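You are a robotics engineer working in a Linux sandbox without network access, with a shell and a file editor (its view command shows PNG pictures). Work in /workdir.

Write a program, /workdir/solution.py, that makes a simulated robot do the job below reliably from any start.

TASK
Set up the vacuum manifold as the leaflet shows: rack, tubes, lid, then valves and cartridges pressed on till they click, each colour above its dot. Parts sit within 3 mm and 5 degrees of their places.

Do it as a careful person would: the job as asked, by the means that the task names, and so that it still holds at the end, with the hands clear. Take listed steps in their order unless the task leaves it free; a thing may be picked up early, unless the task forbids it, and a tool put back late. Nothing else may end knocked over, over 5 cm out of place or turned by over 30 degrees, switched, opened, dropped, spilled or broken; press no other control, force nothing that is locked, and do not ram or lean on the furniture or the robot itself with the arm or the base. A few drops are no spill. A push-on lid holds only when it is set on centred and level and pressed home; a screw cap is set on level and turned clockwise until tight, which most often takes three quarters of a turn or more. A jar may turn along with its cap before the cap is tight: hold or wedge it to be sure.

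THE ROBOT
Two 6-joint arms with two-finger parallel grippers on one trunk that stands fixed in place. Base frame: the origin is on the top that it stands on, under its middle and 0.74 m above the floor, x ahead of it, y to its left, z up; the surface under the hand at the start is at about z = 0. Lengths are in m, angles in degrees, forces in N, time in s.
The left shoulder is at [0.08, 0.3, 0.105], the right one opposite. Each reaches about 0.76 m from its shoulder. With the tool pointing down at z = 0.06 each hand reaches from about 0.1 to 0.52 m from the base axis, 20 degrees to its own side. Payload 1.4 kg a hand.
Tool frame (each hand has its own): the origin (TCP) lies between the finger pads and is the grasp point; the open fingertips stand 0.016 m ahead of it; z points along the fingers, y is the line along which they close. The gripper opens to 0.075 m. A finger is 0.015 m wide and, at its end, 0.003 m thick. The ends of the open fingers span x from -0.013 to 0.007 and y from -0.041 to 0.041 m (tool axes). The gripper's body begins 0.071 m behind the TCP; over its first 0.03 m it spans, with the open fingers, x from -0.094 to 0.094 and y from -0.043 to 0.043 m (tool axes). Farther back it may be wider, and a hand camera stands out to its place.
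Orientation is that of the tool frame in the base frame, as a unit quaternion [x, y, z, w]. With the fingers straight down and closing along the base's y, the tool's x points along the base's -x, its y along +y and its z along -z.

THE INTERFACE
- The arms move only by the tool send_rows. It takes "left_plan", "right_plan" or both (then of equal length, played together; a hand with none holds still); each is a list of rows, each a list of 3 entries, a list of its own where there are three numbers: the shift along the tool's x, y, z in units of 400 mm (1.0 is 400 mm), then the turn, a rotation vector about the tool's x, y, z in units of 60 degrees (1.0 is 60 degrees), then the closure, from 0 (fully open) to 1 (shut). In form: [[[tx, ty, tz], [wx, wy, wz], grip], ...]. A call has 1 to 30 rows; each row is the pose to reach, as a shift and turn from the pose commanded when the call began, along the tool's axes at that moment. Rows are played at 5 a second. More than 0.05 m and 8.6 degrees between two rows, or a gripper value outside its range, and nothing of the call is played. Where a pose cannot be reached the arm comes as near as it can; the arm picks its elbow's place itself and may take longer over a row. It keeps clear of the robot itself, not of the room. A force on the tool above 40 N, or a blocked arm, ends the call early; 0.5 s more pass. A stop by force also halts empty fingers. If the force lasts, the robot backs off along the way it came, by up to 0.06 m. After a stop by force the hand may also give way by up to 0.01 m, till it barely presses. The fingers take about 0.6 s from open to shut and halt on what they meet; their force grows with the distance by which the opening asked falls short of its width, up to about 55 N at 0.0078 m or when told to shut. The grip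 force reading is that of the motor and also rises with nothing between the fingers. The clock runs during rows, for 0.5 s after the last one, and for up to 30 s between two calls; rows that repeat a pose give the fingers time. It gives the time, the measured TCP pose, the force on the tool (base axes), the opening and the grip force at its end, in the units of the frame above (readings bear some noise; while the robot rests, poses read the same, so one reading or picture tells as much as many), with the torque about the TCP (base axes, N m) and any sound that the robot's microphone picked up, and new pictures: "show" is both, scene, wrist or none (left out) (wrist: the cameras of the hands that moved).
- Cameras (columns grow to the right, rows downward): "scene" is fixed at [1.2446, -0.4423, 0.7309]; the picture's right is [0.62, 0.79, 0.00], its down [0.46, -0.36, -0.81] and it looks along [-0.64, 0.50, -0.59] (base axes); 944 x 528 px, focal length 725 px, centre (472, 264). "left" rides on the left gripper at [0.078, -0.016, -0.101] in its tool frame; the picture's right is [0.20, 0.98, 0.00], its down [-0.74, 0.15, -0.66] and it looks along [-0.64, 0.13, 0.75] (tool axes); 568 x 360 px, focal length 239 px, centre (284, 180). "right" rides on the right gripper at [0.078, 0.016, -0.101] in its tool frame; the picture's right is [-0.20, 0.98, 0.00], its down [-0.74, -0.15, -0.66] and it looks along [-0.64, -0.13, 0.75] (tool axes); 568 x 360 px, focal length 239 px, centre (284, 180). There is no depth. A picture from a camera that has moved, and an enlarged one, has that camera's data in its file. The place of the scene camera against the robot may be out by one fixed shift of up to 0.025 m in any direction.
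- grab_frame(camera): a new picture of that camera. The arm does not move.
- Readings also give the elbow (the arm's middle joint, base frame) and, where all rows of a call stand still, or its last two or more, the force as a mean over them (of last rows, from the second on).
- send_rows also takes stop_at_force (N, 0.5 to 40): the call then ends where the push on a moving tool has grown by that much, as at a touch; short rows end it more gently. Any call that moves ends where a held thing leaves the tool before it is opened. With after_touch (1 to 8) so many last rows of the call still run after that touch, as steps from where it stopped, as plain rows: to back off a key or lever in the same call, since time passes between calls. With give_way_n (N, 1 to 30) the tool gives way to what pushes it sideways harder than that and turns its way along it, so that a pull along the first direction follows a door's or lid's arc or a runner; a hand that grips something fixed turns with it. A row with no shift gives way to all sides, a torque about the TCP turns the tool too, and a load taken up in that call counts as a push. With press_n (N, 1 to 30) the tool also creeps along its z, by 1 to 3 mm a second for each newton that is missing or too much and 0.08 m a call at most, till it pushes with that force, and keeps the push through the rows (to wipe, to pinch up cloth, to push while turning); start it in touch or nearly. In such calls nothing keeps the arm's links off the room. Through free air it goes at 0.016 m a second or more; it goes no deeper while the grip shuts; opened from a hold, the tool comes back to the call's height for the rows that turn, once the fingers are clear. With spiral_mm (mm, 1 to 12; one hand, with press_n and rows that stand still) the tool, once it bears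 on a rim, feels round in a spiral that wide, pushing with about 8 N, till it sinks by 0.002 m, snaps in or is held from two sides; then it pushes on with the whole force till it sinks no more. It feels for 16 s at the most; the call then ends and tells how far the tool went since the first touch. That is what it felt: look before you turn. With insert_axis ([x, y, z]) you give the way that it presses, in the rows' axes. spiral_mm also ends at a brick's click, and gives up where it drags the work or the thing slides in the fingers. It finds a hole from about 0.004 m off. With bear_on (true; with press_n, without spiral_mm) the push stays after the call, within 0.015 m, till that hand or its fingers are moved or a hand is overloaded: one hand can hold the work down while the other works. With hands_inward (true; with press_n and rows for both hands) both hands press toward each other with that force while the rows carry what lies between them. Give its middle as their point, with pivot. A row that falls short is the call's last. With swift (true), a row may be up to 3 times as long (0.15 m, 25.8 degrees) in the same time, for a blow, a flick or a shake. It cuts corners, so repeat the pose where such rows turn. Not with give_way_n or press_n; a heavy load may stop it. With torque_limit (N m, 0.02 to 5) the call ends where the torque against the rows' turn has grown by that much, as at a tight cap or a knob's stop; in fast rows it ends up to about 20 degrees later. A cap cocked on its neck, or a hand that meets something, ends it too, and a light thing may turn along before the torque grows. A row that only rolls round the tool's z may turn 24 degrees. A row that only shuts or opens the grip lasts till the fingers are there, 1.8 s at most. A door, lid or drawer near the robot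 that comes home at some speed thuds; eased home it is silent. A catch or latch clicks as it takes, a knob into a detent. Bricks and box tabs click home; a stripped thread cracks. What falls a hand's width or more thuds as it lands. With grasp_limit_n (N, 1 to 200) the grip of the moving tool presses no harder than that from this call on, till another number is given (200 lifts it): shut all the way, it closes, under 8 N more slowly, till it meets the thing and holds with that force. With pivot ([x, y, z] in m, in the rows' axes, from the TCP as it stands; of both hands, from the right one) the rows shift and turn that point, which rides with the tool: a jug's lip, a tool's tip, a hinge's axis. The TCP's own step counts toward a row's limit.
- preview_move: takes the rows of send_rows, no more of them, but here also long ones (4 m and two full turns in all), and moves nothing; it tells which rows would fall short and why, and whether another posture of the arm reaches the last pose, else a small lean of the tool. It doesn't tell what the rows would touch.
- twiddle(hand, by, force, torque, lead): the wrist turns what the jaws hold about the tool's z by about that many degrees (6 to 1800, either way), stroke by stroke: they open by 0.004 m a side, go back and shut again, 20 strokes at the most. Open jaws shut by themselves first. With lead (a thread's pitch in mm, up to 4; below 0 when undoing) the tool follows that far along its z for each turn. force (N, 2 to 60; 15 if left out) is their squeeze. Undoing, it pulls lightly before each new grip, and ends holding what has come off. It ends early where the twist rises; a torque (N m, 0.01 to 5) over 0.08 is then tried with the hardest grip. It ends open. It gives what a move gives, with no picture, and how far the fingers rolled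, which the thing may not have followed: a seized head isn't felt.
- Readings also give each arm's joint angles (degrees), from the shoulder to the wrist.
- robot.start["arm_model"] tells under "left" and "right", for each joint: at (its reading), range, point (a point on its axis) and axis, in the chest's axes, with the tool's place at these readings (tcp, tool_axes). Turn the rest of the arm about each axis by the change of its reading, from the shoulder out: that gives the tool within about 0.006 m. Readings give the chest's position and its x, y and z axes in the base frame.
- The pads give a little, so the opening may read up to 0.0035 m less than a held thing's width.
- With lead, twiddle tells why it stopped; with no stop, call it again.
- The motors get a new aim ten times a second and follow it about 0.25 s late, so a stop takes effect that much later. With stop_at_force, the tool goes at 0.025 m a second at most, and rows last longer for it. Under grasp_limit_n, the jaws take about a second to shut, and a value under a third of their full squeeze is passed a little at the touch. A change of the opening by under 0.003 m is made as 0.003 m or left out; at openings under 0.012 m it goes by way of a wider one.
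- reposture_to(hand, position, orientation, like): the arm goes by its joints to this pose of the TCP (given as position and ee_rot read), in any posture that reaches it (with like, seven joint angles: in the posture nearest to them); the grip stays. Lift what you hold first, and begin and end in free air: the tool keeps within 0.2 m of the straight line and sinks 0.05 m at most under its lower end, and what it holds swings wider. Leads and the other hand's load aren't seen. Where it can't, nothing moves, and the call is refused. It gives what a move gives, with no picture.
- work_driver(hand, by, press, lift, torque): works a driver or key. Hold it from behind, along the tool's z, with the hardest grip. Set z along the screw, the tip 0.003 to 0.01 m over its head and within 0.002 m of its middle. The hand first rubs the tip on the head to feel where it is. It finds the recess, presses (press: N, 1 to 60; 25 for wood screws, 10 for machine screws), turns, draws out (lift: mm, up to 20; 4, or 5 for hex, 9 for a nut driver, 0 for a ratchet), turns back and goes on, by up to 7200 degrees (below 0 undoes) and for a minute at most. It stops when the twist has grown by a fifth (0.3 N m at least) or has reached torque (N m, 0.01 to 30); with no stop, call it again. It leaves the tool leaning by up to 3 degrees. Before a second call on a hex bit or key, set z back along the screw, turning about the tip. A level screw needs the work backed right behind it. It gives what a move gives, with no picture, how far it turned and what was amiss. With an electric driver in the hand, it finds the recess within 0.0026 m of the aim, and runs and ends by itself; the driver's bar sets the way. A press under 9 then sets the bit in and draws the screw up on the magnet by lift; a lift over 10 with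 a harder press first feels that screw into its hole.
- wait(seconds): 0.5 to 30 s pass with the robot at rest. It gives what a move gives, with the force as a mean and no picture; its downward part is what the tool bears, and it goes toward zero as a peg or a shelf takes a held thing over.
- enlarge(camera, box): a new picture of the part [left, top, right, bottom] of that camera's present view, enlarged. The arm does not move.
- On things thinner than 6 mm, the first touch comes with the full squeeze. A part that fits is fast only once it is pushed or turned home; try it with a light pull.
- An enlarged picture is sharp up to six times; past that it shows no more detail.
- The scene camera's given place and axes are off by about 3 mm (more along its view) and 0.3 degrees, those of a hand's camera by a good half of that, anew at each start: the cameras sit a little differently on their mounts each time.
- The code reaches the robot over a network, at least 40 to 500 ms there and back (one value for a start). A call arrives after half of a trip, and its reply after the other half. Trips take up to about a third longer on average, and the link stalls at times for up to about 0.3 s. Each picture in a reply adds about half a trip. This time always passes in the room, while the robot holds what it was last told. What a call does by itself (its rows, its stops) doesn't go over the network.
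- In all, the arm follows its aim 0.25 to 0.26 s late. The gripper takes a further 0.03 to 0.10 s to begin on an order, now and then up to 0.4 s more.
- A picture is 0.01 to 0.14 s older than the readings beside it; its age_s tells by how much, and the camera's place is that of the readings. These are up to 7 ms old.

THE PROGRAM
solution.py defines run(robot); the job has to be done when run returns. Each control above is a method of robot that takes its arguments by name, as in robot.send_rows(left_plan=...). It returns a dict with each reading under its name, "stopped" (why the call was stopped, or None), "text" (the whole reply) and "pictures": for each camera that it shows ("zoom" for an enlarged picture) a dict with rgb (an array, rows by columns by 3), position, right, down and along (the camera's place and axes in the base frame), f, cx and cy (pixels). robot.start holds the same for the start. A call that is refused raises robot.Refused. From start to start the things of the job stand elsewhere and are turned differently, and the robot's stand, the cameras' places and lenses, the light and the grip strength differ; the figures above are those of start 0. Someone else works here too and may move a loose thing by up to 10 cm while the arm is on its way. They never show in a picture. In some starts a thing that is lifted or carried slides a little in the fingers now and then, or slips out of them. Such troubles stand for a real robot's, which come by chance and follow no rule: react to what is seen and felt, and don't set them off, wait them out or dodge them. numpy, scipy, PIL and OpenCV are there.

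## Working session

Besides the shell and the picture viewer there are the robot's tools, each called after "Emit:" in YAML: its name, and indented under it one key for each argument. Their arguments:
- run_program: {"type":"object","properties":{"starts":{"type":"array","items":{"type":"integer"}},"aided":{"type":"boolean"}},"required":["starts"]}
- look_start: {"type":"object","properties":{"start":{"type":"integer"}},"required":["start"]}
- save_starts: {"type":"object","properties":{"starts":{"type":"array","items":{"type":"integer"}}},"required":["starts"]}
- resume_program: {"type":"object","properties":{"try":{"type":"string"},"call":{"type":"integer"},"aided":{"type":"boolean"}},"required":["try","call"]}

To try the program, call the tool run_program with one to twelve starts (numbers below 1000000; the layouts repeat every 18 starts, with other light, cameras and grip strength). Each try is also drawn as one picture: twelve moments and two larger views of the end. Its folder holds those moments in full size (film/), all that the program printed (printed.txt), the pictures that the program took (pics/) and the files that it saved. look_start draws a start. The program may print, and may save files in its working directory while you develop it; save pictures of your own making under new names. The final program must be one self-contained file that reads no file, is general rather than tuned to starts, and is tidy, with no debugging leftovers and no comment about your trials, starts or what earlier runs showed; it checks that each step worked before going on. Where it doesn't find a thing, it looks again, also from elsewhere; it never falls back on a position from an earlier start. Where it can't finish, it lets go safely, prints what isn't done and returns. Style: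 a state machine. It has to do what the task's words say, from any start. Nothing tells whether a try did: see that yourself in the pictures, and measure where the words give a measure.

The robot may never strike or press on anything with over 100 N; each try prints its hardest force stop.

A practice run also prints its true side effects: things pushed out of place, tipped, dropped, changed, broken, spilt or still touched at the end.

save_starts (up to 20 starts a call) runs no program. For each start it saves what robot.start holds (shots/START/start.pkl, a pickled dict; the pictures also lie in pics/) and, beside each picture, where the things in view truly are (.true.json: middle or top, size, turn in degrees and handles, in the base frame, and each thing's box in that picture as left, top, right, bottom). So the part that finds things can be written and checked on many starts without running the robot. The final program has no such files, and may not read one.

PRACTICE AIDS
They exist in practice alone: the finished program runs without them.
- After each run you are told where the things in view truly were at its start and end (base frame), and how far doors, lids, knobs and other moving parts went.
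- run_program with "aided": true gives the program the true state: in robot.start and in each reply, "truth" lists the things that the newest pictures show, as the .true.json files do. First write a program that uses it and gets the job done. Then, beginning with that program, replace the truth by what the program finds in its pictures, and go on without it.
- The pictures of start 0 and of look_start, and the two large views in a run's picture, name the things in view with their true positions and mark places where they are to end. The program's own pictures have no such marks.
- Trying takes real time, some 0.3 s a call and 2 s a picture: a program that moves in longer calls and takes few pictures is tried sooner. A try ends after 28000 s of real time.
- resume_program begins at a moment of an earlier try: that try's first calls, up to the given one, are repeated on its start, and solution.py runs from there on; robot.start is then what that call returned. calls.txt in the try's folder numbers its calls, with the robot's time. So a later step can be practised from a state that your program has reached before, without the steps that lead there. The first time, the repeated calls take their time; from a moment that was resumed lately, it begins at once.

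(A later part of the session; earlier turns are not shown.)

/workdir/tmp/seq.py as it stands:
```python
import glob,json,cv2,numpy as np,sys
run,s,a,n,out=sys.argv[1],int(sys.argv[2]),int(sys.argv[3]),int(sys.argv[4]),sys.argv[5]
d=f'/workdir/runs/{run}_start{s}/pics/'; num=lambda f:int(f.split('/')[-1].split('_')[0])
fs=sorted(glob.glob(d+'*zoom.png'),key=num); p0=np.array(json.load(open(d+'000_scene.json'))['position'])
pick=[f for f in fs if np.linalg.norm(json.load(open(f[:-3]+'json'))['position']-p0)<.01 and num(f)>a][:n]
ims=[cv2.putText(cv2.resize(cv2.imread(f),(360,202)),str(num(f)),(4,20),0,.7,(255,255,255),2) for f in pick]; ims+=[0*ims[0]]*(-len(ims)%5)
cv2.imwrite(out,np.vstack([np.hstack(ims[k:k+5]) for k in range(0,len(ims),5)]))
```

```bash
cd /workdir/tmp && cmp ../solution.py solution_029.py && python3 - <<'E'
import glob,json,numpy as np
for s in (1045,):
    d=f'/workdir/runs/029_start{s}/'
    L=[l.split() for l in open(d+'calls.txt')]
    prev=0; out=[]
    for l in L:
        t=float(l[1]); out.append(f"{l[0]}:{l[3][0]}{t-prev:.1f}"); prev=t
    print(' '.join(out))
E
python3 seq.py 029 1045 30 60 m.png; python3 seq.py 029 1045 215 60 m1.png
```

```text
1:r1.7 2:s5.6 3:r0.8 4:s5.6 5:g0.1 6:g1.1 7:g0.2 8:g0.1 9:e0.1 10:s12.0 11:s3.3 12:g0.0 13:g0.2 14:g0.1 15:e0.2 16:s8.0 17:s5.0 18:s5.0 19:s5.0 20:g0.1 21:g0.2 22:g0.1 23:e0.1 24:s7.6 25:s4.5 26:g0.0 27:g0.2 28:g0.1 29:e0.1 30:s9.5 31:s6.2 32:g0.1 33:g0.2 34:g0.1 35:e0.2 36:s8.3 37:s5.1 38:s5.6 39:s5.2 40:g0.1 41:g0.2 42:g0.1 43:e0.2 44:e0.1 45:s17.7 46:s5.9 47:g0.1 48:e0.1 49:s4.7 50:s1.2 51:s2.6 52:s6.6 53:s4.1 54:s3.8 55:g0.1 56:e0.1 57:e0.2 58:s2.1 59:s1.6 60:s1.6 61:s1.6 62:g0.1 63:e0.1 64:e0.1 65:s2.1 66:s1.6 67:s1.6 68:s1.6 69:s2.0 70:s4.8 71:g0.1 72:e0.1 73:e0.2 74:s2.2 75:s1.6 76:s0.8 77:s1.2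 78:s2.4 79:g0.1 80:e0.1 81:e0.1 82:s5.2 83:s4.4 84:s4.4 85:s6.1 86:g0.1 87:e0.1 88:s4.6 89:s1.8 90:s2.6 91:s4.3 92:s4.2 93:s6.6 94:g0.1 95:e0.1 96:e0.2 97:s3.6 98:s1.6 99:s1.6 100:g0.0 101:e0.2 102:e0.1 103:s2.1 104:s2.0 105:s0.8 106:s1.2 107:s2.4 108:g0.1 109:e0.2 110:e0.1 111:s4.1 112:s5.5 113:g0.1 114:e0.1 115:s3.8 116:s1.8 117:s2.6 118:s4.5 119:s4.4 120:s4.4 121:s4.0 122:s6.5 123:g0.1 124:e0.1 125:e0.2 126:s3.7 127:s1.6 128:g0.0 129:e0.2 130:e0.1 131:s2.2 132:s1.7 133:s1.8 134:s2.4 135:s1.7 136:s1.6 137:s1.6 138:s0.8 139:s1.2 140:s2.4 141:g0.1 142:e0.1 143:e0.1 144:s5.6 145:s6.5 146:s6.1 147:g0.1 148:e0.1 149:s3.3 150:s1.7 151:s2.4 152:s1.6 153:s1.7 154:s1.8 155:s2.6 156:s4.5 157:s4.3 158:s5.1 159:g0.1 160:e0.1 161:e0.2 162:s3.7 163:s1.6 164:s1.6 165:g0.1 166:e0.2 167:e0.1 168:s2.3 169:s1.8 170:s2.4 171:s1.6 172:s0.8 173:s1.2 174:s2.4 175:g0.1 176:e0.2 177:e0.1 178:s6.2 179:s4.6 180:g0.1 181:e0.1 182:s3.3 183:s2.3 184:s1.8 185:s2.6 186:s4.0 187:s3.6 188:g0.2 189:e0.1 190:e0.2 191:s4.1 192:s1.6 193:g0.1 194:e0.1 195:e0.1 196:s2.9 197:s1.6 198:s2.2 199:s0.8 200:s1.2 201:s2.4 202:g0.1 203:e0.1 204:e0.4 205:s4.4 206:s5.3 207:g0.1 208:e0.1 209:s3.9 210:s1.2 211:s2.8 212:s6.7 213:s6.7 214:g0.1 215:e0.1 216:e0.2 217:s2.2 218:s1.6 219:s1.6 220:s1.7 221:g0.0 222:e0.2 223:e0.1 224:s2.5 225:s1.6 226:s1.2 227:s1.6 228:s1.6 229:s0.8 230:s1.2 231:s2.5 232:g0.0 233:e0.2 234:e0.1 235:s6.5 236:s4.4 237:s4.2 238:s4.2 239:s3.8 240:g0.1 241:e0.1 242:s3.9 243:s1.6 244:s1.6 245:s1.2 246:s2.6 247:s5.0 248:s4.9 249:s4.1 250:s3.8 251:g0.1 252:e0.2 253:e0.1 254:s2.1 255:s1.6 256:s1.6 257:g0.1 258:e0.1 259:e0.1 260:s2.4 261:s1.7 262:s1.6 263:s2.9 264:s0.8 265:s1.2 266:s2.4 267:g0.1 268:e0.1 269:e0.1 270:s5.0 271:s4.5 272:s4.1 273:s6.5 274:g0.1 275:e0.1 276:s4.2 277:s2.5 278:s1.1 279:s2.7 280:s4.2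 281:s3.8 282:s4.6 283:s4.1 284:g0.1 285:e0.2 286:e0.1 287:s2.5 288:s1.6 289:s1.6 290:s1.6 291:s1.6 292:g0.1 293:e0.1 294:e0.2 295:s2.6 296:s2.1 297:r0.8 298:s0.8 299:s1.2 300:s2.4 301:g0.1 302:e0.1 303:e0.4 304:s6.1 305:s4.4 306:s4.3 307:s5.9 308:g0.1 309:e0.2 310:s2.9 311:s1.5 312:s2.5 313:s1.6 314:s1.6 315:s1.2 316:s2.6 317:s4.4 318:s4.2 319:s6.1 320:g0.1 321:e0.1 322:e0.2 323:s2.7 324:s1.6 325:s1.6 326:g0.1 327:e0.1 328:e0.2 329:s2.9 330:s1.6 331:s1.9 332:s2.8 333:s0.8 334:s1.2 335:s2.4 336:g0.0 337:e0.2 338:e0.1 339:s9.7 340:s4.7 341:g0.1 342:e0.1 343:s3.6 344:s2.4 345:s1.2 346:s2.6 347:s5.6 348:s4.4 349:s4.0 350:g0.1 351:e0.1 352:e0.1 353:s2.6 354:s1.8 355:g0.1 356:e0.1 357:e0.1 358:s2.6 359:s1.6 360:s1.6 361:s2.8 362:s0.8 363:s1.2 364:s2.4 365:g0.1 366:e0.1 367:e0.2 368:s7.5 369:s3.6 370:g0.1 371:e0.1 372:s3.0 373:s2.4 374:s1.6 375:s1.6 376:s1.2 377:s2.6 378:s5.2 379:s5.0 380:s3.7 381:g0.1 382:e0.1 383:e0.1 384:s2.4 385:s1.6 386:s1.6 387:g0.1 388:e0.1 389:e0.2 390:s2.4 391:s1.6 392:s1.6 393:s1.8 394:s2.9 395:s0.8 396:s1.2 397:s2.3 398:g0.1 399:e0.2 400:e0.1 401:s9.5 402:s4.4 403:s5.7 404:s5.4 405:g0.1 406:e0.1 407:s3.9 408:s1.6 409:s1.7 410:s1.1 411:s2.7 412:s5.1 413:s4.8 414:g0.1 415:e0.1 416:s2.2 417:s0.8 418:s1.2 419:s2.4 420:s5.8 421:s5.4 422:s4.3 423:s4.0 424:g0.1 425:e0.1 426:s2.9 427:s2.5 428:s1.5 429:s1.3 430:s2.6 431:s3.9 432:s3.6 433:s4.1 434:s3.6 435:g0.1 436:e0.1 437:e0.1 438:s2.8 439:s1.6 440:s1.6 441:g0.1 442:e0.1 443:e0.2 444:s2.6 445:s1.8 446:s2.8 447:s0.8 448:s1.2 449:s2.4 450:g0.0 451:e0.2 452:e0.1 453:s9.4 454:s4.3 455:s5.0 456:s4.4 457:g0.0 458:e0.2 459:s3.1 460:s1.6 461:s2.4 462:s1.6 463:s1.2 464:s2.6 465:s4.0 466:s3.6 467:g0.1 468:e0.2 469:s2.2 470:s0.8 471:s1.2 472:s2.4 473:s5.9 474:s5.6 475:s5.2 476:s5.2 477:g0.1 478:e0.2 479:s2.8 480:s2.4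 481:s1.6 482:s1.6 483:s1.2 484:s2.7 485:s4.6 486:s4.5 487:s4.1 488:s3.8 489:g0.1 490:e0.2 491:e0.1 492:s3.1 493:s1.6 494:s1.6 495:g0.1 496:e0.1 497:e0.2 498:s2.9 499:s2.8 500:s0.8 501:s1.2 502:s2.4 503:g0.0 504:e0.2 505:e0.1 506:s9.0 507:s4.4 508:s1.0 509:s4.0 510:s3.8 511:s6.2 512:s5.8 513:g0.1 514:e0.1 515:s3.6 516:s1.2 517:s2.6 518:s4.4 519:s4.0 520:s6.2 521:g0.0 522:e0.2 523:e0.1 524:s2.8 525:s1.6 526:s1.6 527:s1.6 528:g0.1 529:e0.1 530:e0.2 531:s2.9 532:s2.8 533:s0.8 534:s1.2 535:s2.4 536:g0.1 537:e0.2 538:e0.1 539:s11.7 540:s3.7 541:e0.1 542:e0.1 543:e0.1 544:s14.2 545:s5.6
```

View /workdir/runs/029_start1045/film.png

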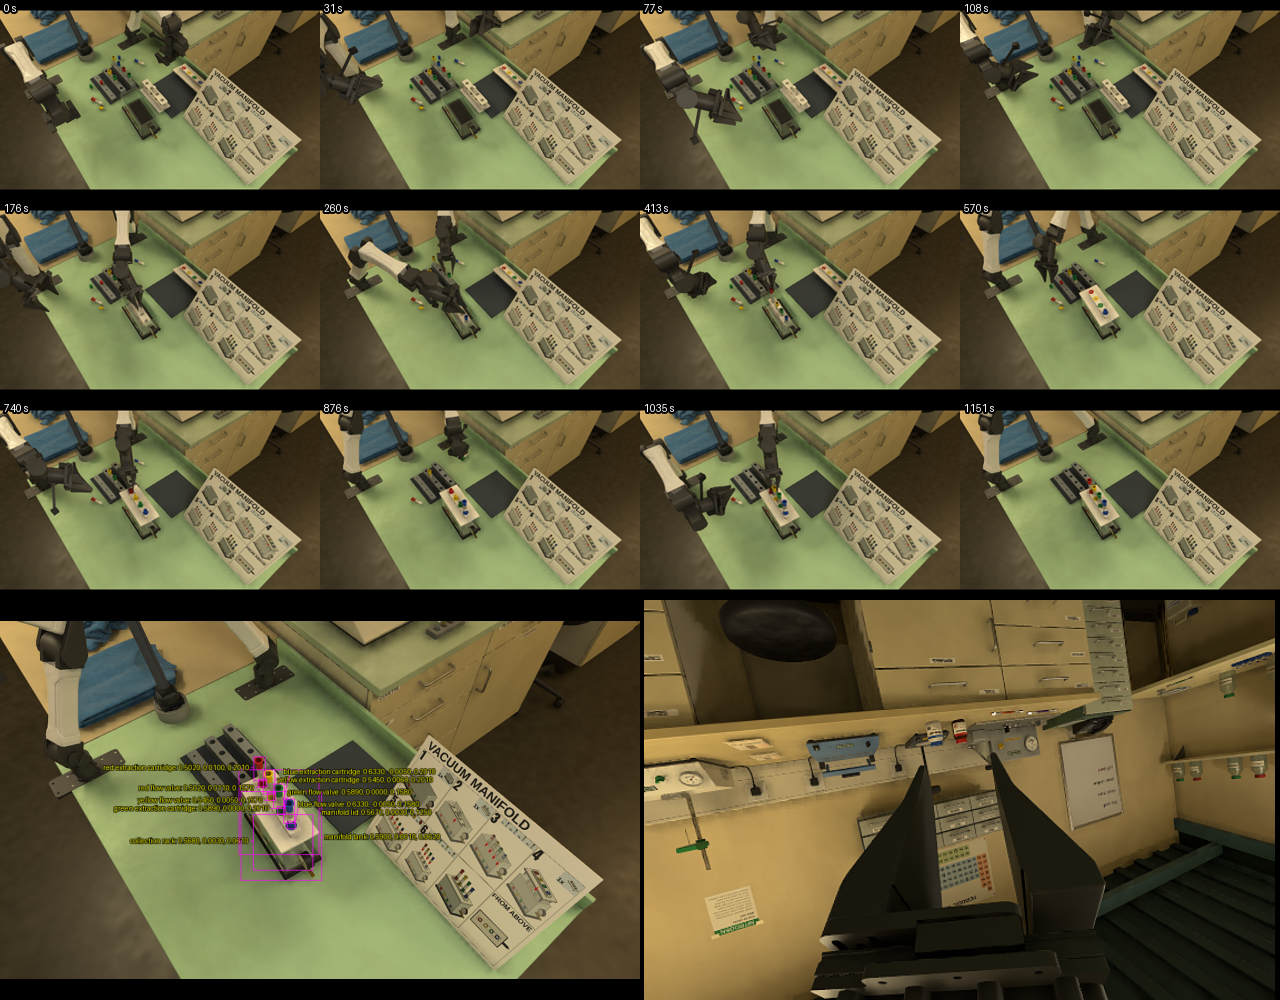

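```bash
cd /workdir/tmp && cat ../src/70_arms.py; python3 - <<'E'
import glob,json,cv2,numpy as np
def shots(s,calls):
    d=f'/workdir/runs/029_start{s}/'; num=lambda f:int(f.split('/')[-1].split('_')[0])
    fs=[f for f in sorted(glob.glob(d+'pics/*.png'),key=num) if num(f)]
    L=[int(l.split()[0]) for l in open(d+'calls.txt') if l.split()[3] in('grab_frame','enlarge')]
    print(len(fs),len(L))
    return [cv2.putText(cv2.resize(cv2.imread(fs[L.index(c)]),(480,270)),f'{s} call {c}',(4,20),0,.7,(255,255,255),2) for c in calls]
ims=shots(1045,[292,293,294,301,302,303])
cv2.imwrite('m.png',np.vstack([np.hstack(ims[k:k+3]) for k in (0,3)]))
E
```

```text
# ---------------------------------------------------------------------------------------------
# Driving the arms
# ---------------------------------------------------------------------------------------------

WIDEST = 75 * MM
MASS = {"rack": 0.12, "lid": 0.18}


class Setback(Exception):
    """A step didn't work out."""


class Stopped(Setback):
    """The robot stopped a move of an arm."""

    def __init__(self, arm, reason):
        super().__init__(f"the {arm.hand} arm {reason}")
        self.arm = arm


def between(first, second, count):
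    """Poses that lead evenly from one pose to another."""
    return first @ nudge(np.linspace(0, 1, count + 1)[1:, None] * twist_of(inverse(first) @ second))


class Arm:
    """One arm.  Its joints are soft and they stick, so each is commanded ahead of where it is to be: by
    what friction takes, which is learnt as the arm moves, and by what a load or a wanted push takes."""

    FRICTION = np.array([0.27, 0.45, 0.3, 0.45, 0.5, 0.4]) * DEG
    FRICTION_BY_LOAD = np.array([0.0, 0.083, 0.08, 0.25, 0.25, 0.25]) * DEG
    SAG = np.array([0.0, 0.2, 0.15, 0.0, 0.0, 0.0]) * DEG
    EASED = 0.6
    CHOICES = np.array(list(itertools.product((False, True), repeat=6)))

    def __init__(self, robot, world, hand):
        self.robot, self.world, self.hand = robot, world, hand
        self.linkage, self.frame = world.arms[hand], world.hands[hand]
        self.command, self.command_known, self.closure = self.linkage.read, False, 0.0
        self.leads, self.clicked, self.trail = np.zeros((3, 6)), False, None

    def tool(self):
        return self.frame.pose()

    def opening(self):
        return self.world.openings[self.hand]

    def held(self):
        return self.world.held_by(self.hand)

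    def note(self, reply):
        self.world.take_reading(reply)
        sounds = re.findall("snap|click|pop", str(reply.get("heard")))
        self.clicked = sounds[-1] != "pop" if sounds else self.clicked
        if reply["stopped"] or "out of reach" in reply["text"]:
            self.command, self.command_known = self.linkage.read, False
            raise Stopped(self, reply["stopped"] or "fell short of a pose")

    def fix_command(self):
        """Rows count from the commanded pose, which no reading tells; this sets it outright.
        Where the robot won't have that, the measured pose has to do for now."""
        joints = np.clip(self.linkage.read - self.SAG, JOINT_LOW + DEG, JOINT_HIGH - DEG)
        pose = tool_pose(self.hand, joints)
        try:
            self.note(self.robot.reposture_to(hand=self.hand, position=pose[:3, 3].tolist(),
                                              orientation=Rotation.from_matrix(pose[:3, :3]).as_quat().tolist()))
            self.command, self.command_known = joints, True
        except self.robot.Refused:
            self.command = self.linkage.read

    def send(self, commands, **options):
        """Plays commanded postures, a row each, with more rows put in where a step is too long."""
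        if not self.command_known:
            self.fix_command()
        steps, ahead = [self.command], list(np.clip(commands, JOINT_LOW, JOINT_HIGH)[::-1])
        while ahead:
            step = twist_of(inverse(tool_pose(self.hand, steps[-1])) @ tool_pose(self.hand, ahead[-1]))
            if max(norm(step[:3]) / 0.046, norm(step[3:]) / (8 * DEG)) > (3 if options.get("swift") else 1):
                ahead.append((steps[-1] + ahead[-1]) / 2)
            else:
                steps.append(ahead.pop())
        for part in np.array_split(steps[1:], (len(steps) + 28) // 30):
            twists = twist_of(inverse(tool_pose(self.hand, self.command)) @ tool_pose(self.hand, part))
            rows = [[(twist[:3] / 0.4).tolist(), (twist[3:] / (60 * DEG)).tolist(), self.closure] for twist in twists]
            reply = self.robot.send_rows(**{self.hand + "_plan": rows}, **options)
            self.command = part[-1]
            self.note(reply)

    def centred(self, readings, push=np.zeros(3)):
        """The commands that hold readings without any help from friction, and friction's hold either way."""
        held, tools, twists = self.held(), tool_pose(self.hand, readings), joint_twists(self.hand, readings)
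        torques = force_torques(twists, tools[..., :3, 3], push)
        if held:
            lifting = 9.81 * MASS.get(held.kind, 0) * UP
            torques = force_torques(twists, carry(tools @ held.local, held.centre), push + lifting)
        friction = self.FRICTION + self.FRICTION_BY_LOAD * np.abs(weight_torques(self.hand, readings) - torques)
        return readings - self.SAG + torques / STIFFNESS, friction

    def follow(self, postures, free_air=True):
        """Moves through true postures, a row each.  In free air the strain is then eased, so that nothing creeps."""
        if (joint_margin(postures) < -2 * DEG).any():
            raise Setback(f"a pose is out of the {self.hand} arm's reach")
        linkage, start, each = self.linkage, self.linkage.read, np.arange(6)
        readings = start + linkage.reading_for(postures) - linkage.reading_for(linkage.joints())
        (commands, frictions), way, turned = self.centred(readings), np.zeros(6, int), start
        strain = np.clip(self.command - self.centred(start)[0], -self.EASED * frictions[0], self.EASED * frictions[0])
        for k, friction in enumerate(frictions):
            ahead = readings[min(k + 2, len(readings) - 1)] if not k else readings[k]
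            way = np.where(np.abs(ahead - turned) > 0.05 * DEG, np.sign(ahead - turned).astype(int), way)
            turned = np.where(way * (readings[k] - turned) > 0, readings[k], turned)
            lead = np.where(way, way * friction + self.leads[way, each], strain)
            commands[k] += lead
        self.trail = np.vstack([linkage.joints(), postures])
        eased = commands[-1] - (1 - self.EASED) * lead * np.abs(way)
        self.send(np.vstack([commands, commands[-1], commands[-1], eased] if free_air else [commands, commands[-1]]))
        if free_air:
            self.leads[way, each] += 0.5 * np.abs(way) * np.clip(readings[-1] - linkage.read, -0.5 * DEG, 0.5 * DEG)
            self.leads = np.clip(self.leads, -1.5 * DEG, 1.5 * DEG)

    def travel_to(self, goal):
        """Goes to a true posture on a free path."""
        if joint_margin(goal) < 0:
            raise Setback(f"a pose is out of the {self.hand} arm's reach")
        path = find_path(self.world, self.hand, goal)
        if path is None:
            raise Setback(f"the {self.hand} arm has no free path")
        postures, stride = [], 0.03 if self.held() else 0.04
        for start, end in itertools.pairwise([self.linkage.joints()] + path):
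            share = np.linspace(0, 1, int(travel(start, end) / stride) + 4)[1:, None]
            postures += list(start + (end - start) * (share - np.sin(2 * np.pi * share) / 8))
        self.follow(np.array(postures))

    def glide(self, *tools, stride=8 * MM, free_air=True):
        """Moves the tool on straight lines through poses."""
        legs = [between(first, second, int(norm(second[:3, 3] - first[:3, 3]) / stride) + 1)
                for first, second in itertools.pairwise((self.tool(),) + tools)]
        self.follow(self.world.joints_for(self.hand, np.concatenate(legs)), free_air)

    def settle(self, tool, point, tolerance, tries=5):
        """Brings the tool to a pose in free air, with as few joints as will do.  The tolerance is that of
        the place of a point (in the tool's frame) and of the turn.  Gives the miss as a share of it."""
        for left in range(tries, -1, -1):
            axes, joints = shift(*carry(tool, point)), self.linkage.joints()
            miss = twist_of(inverse(axes) @ tool @ inverse(self.tool()) @ axes) / tolerance
            if norm(miss) < 1 or not left:
                return norm(miss)
            twists = adjoint(inverse(axes)) @ joint_twists(self.hand, joints)
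            effects = twists / tolerance[:, None] * self.CHOICES[:, None]
            moves = np.linalg.pinv(effects) @ miss
            slips = 0.05 * DEG + np.minimum(0.08 * np.abs(moves), 0.15 * DEG)
            scatter = norm(norm(np.swapaxes(effects, 1, 2)) * slips)
            costs = np.hypot(norm((effects @ moves[..., None])[..., 0] - miss), scatter)
            self.follow(joints + moves[1 + costs[1:].argmin()] * np.array([[0.6], [1.0]]))

    def press(self, force):
        """Gives a short, firm push straight down, while every joint stays where it is."""
        forces = np.append(np.arange(0, min(force, 20), 4.5), force)
        readings = np.tile(self.linkage.read, (len(forces), 1))
        commands, frictions = self.centred(readings, -forces[:, None] * UP)
        commands += np.clip(commands - commands[0], -frictions, frictions)
        self.send(np.vstack([commands[1], commands[1:], commands[-2::-1]]), swift=True)

    def set_opening(self, opening, **options):
        self.closure = float(np.clip(1 - opening / WIDEST, 0, 1))
        self.send([self.command] * 2, **options)

    def feel_around(self, tool, axes, radius, twist):
        """Circles outward around a pose, and twists to and fro about the upright through some axes' origin."""
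        share, centre = np.linspace(0.2, 1, 16), shift(*axes[:3, 3])
        angle, out = 5 * np.pi * share, radius * share
        circle = flat(out * np.cos(angle), out * np.sin(angle), 0.0, twist * share * np.sin(1.4 * angle))
        self.follow(self.world.joints_for(self.hand, centre @ circle @ inverse(centre) @ tool), free_air=False)

    def back_off(self):
        """Goes a little way back along the last move."""
        trail = self.trail[travel(self.trail, self.linkage.joints()).argmin()::-1]
        self.follow(trail[:1 + np.count_nonzero(np.cumsum(travel(trail[:-1], trail[1:])) < 0.08)], free_air=False)

    def let_go(self, opening, way):
        """Takes the strain off the joints, opens the fingers and draws back."""
        self.send([self.centred(self.linkage.read)[0]])
        self.set_opening(opening)
        self.glide(shift(*way) @ self.tool())
194 194
```

View /workdir/tmp/m.png

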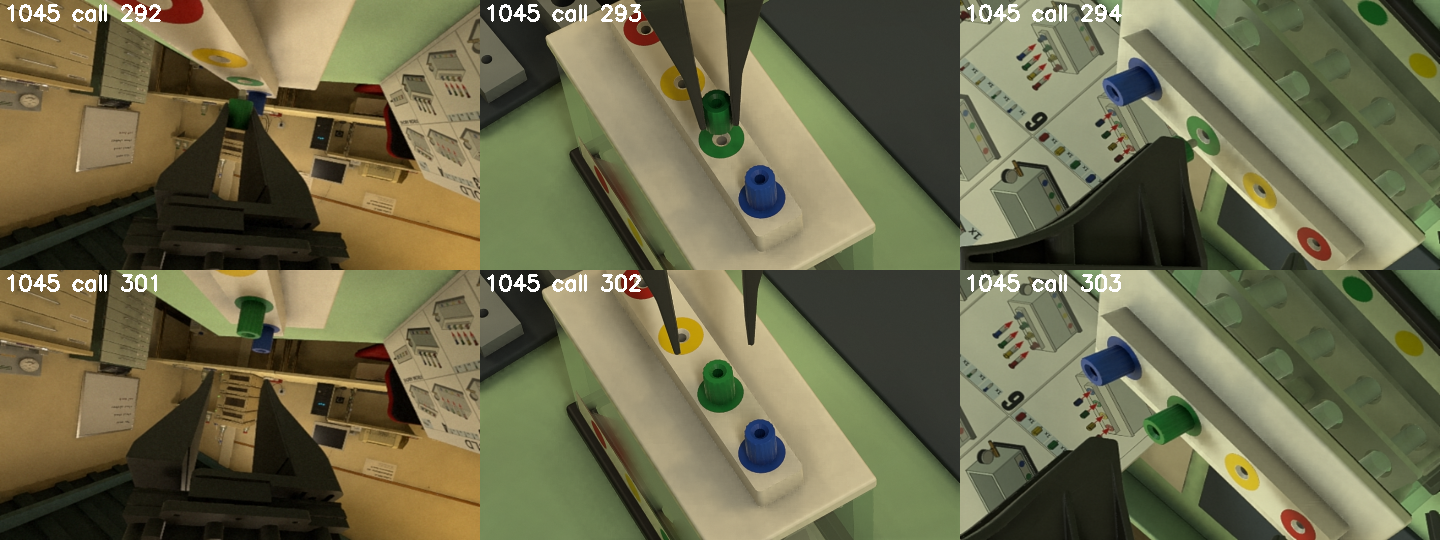

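```bash
cd /workdir/tmp && python3 seq.py 029 1046 150 15 a.png && python3 seq.py 029 1049 150 15 b.png && python3 - <<'E'
import cv2,numpy as np
cv2.imwrite('m.png',np.vstack([cv2.imread('a.png'),cv2.imread('b.png')]))
E
grep reposture ../runs/029_start1050/calls.txt; python3 - <<'E'
d='/workdir/runs/029_start1050/'
L=[l.split() for l in open(d+'calls.txt')]
R=[int(l[0]) for l in L if l[3]=='reposture_to'][2:]
prev=0; out=[]
for l in L:
    t=float(l[1])
    if min(abs(int(l[0])-r) for r in R)<12: out.append(f"{l[0]}:{l[3][0]}{t-prev:.1f}")
    prev=t
print(' '.join(out))
E
```

```text
1 2.1 s reposture_to
3 8.5 s reposture_to
484 1011.8 s reposture_to
496 1044.7 s reposture_to
505 1062.6 s reposture_to
520 1101.7 s reposture_to
527 1129.2 s reposture_to
613 1319.0 s reposture_to
473:e0.1 474:s2.8 475:s1.6 476:s2.4 477:s1.6 478:s1.2 479:s2.5 480:s5.2 481:s4.8 482:s4.3 483:s0.7 484:r0.8 485:s6.4 486:s6.4 487:g0.1 488:g0.1 489:g0.1 490:e0.1 491:e0.1 492:s4.9 493:s4.9 494:s4.8 495:s4.2 496:r0.8 497:s1.5 498:s7.0 499:s2.3 500:g0.1 501:e0.1 502:s2.7 503:s1.6 504:s1.8 505:r0.8 506:s1.9 507:s5.8 508:s5.6 509:s4.4 510:s3.9 511:e0.1 512:e0.1 513:s3.2 514:s4.7 515:s4.5 516:g0.1 517:e0.1 518:s2.7 519:s1.2 520:r0.8 521:s1.4 522:s1.9 523:s6.3 524:s6.3 525:s6.0 526:s4.8 527:r0.8 528:s1.8 529:s4.5 530:s4.3 531:e0.1 532:e0.1 533:s8.0 534:s4.6 535:g0.0 536:e0.2 537:s3.5 538:s1.3 602:s1.2 603:s2.4 604:g0.1 605:e0.1 606:e0.1 607:s9.9 608:s3.5 609:s4.9 610:g0.2 611:e0.1 612:s4.7 613:r0.8 614:s2.0 615:s30.1 616:s3.5 617:g0.1 618:e0.1 619:s3.7 620:s5.2 621:s2.4 622:s6.6 623:s4.6 624:s4.1
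```

View /workdir/tmp/m.png

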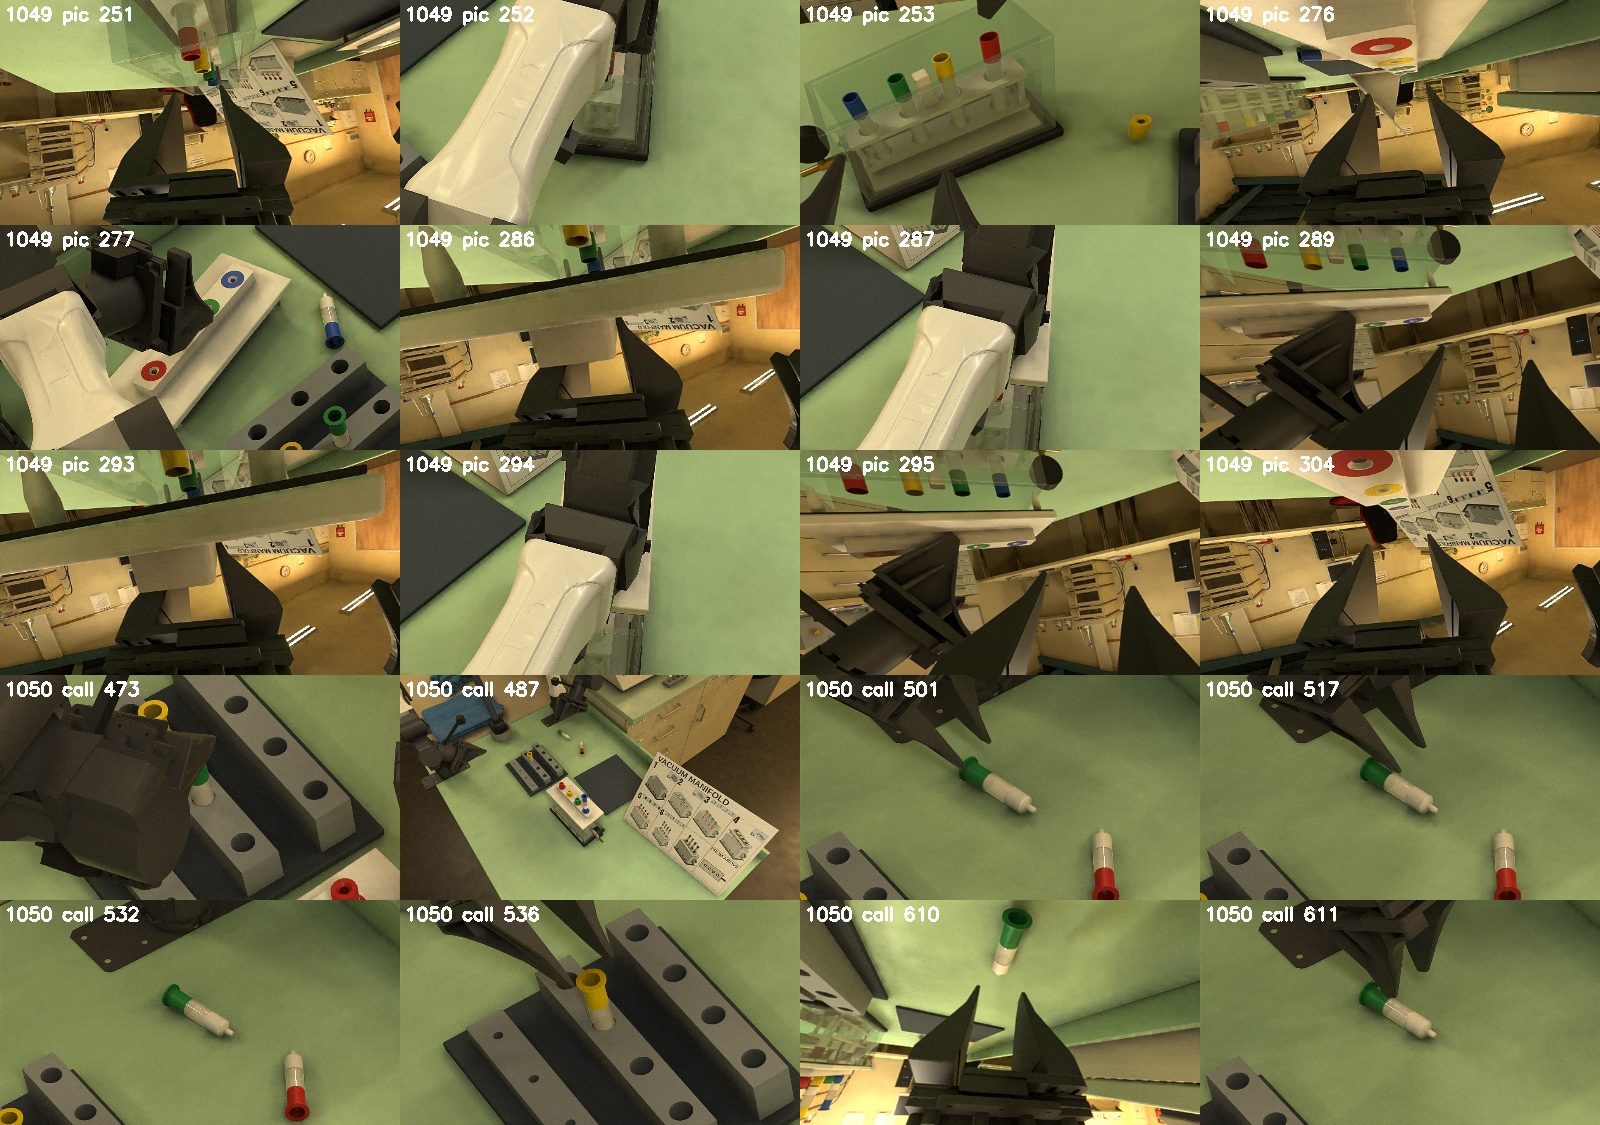

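```bash
cd /workdir/tmp && cmp ../solution.py solution_029.py; python3 - <<'E'
import glob,json,cv2,numpy as np
num=lambda f:int(f.split('/')[-1].split('_')[0])
def files(s): return [f for f in sorted(glob.glob(f'/workdir/runs/029_start{s}/pics/*.png'),key=num) if num(f)]
def tile(f,t): return cv2.putText(cv2.resize(cv2.imread(f),(400,225)),t,(4,20),0,.6,(255,255,255),2)
a=[f for f in files(1049) if 251<=num(f)<=253 or num(f)>267][:12]
ims=[tile(f,f'1049 pic {num(f)}') for f in a]
fs=files(1050); L=[int(l.split()[0]) for l in open('/workdir/runs/029_start1050/calls.txt') if l.split()[3] in('grab_frame','enlarge')]
ims+=[tile(fs[L.index(c)],f'1050 call {c}') for c in (473,487,501,517,532,536,610,611)]
cv2.imwrite('m.png',np.vstack([np.hstack(ims[k:k+4]) for k in range(0,20,4)]))
E
```

```text
(no output)
```

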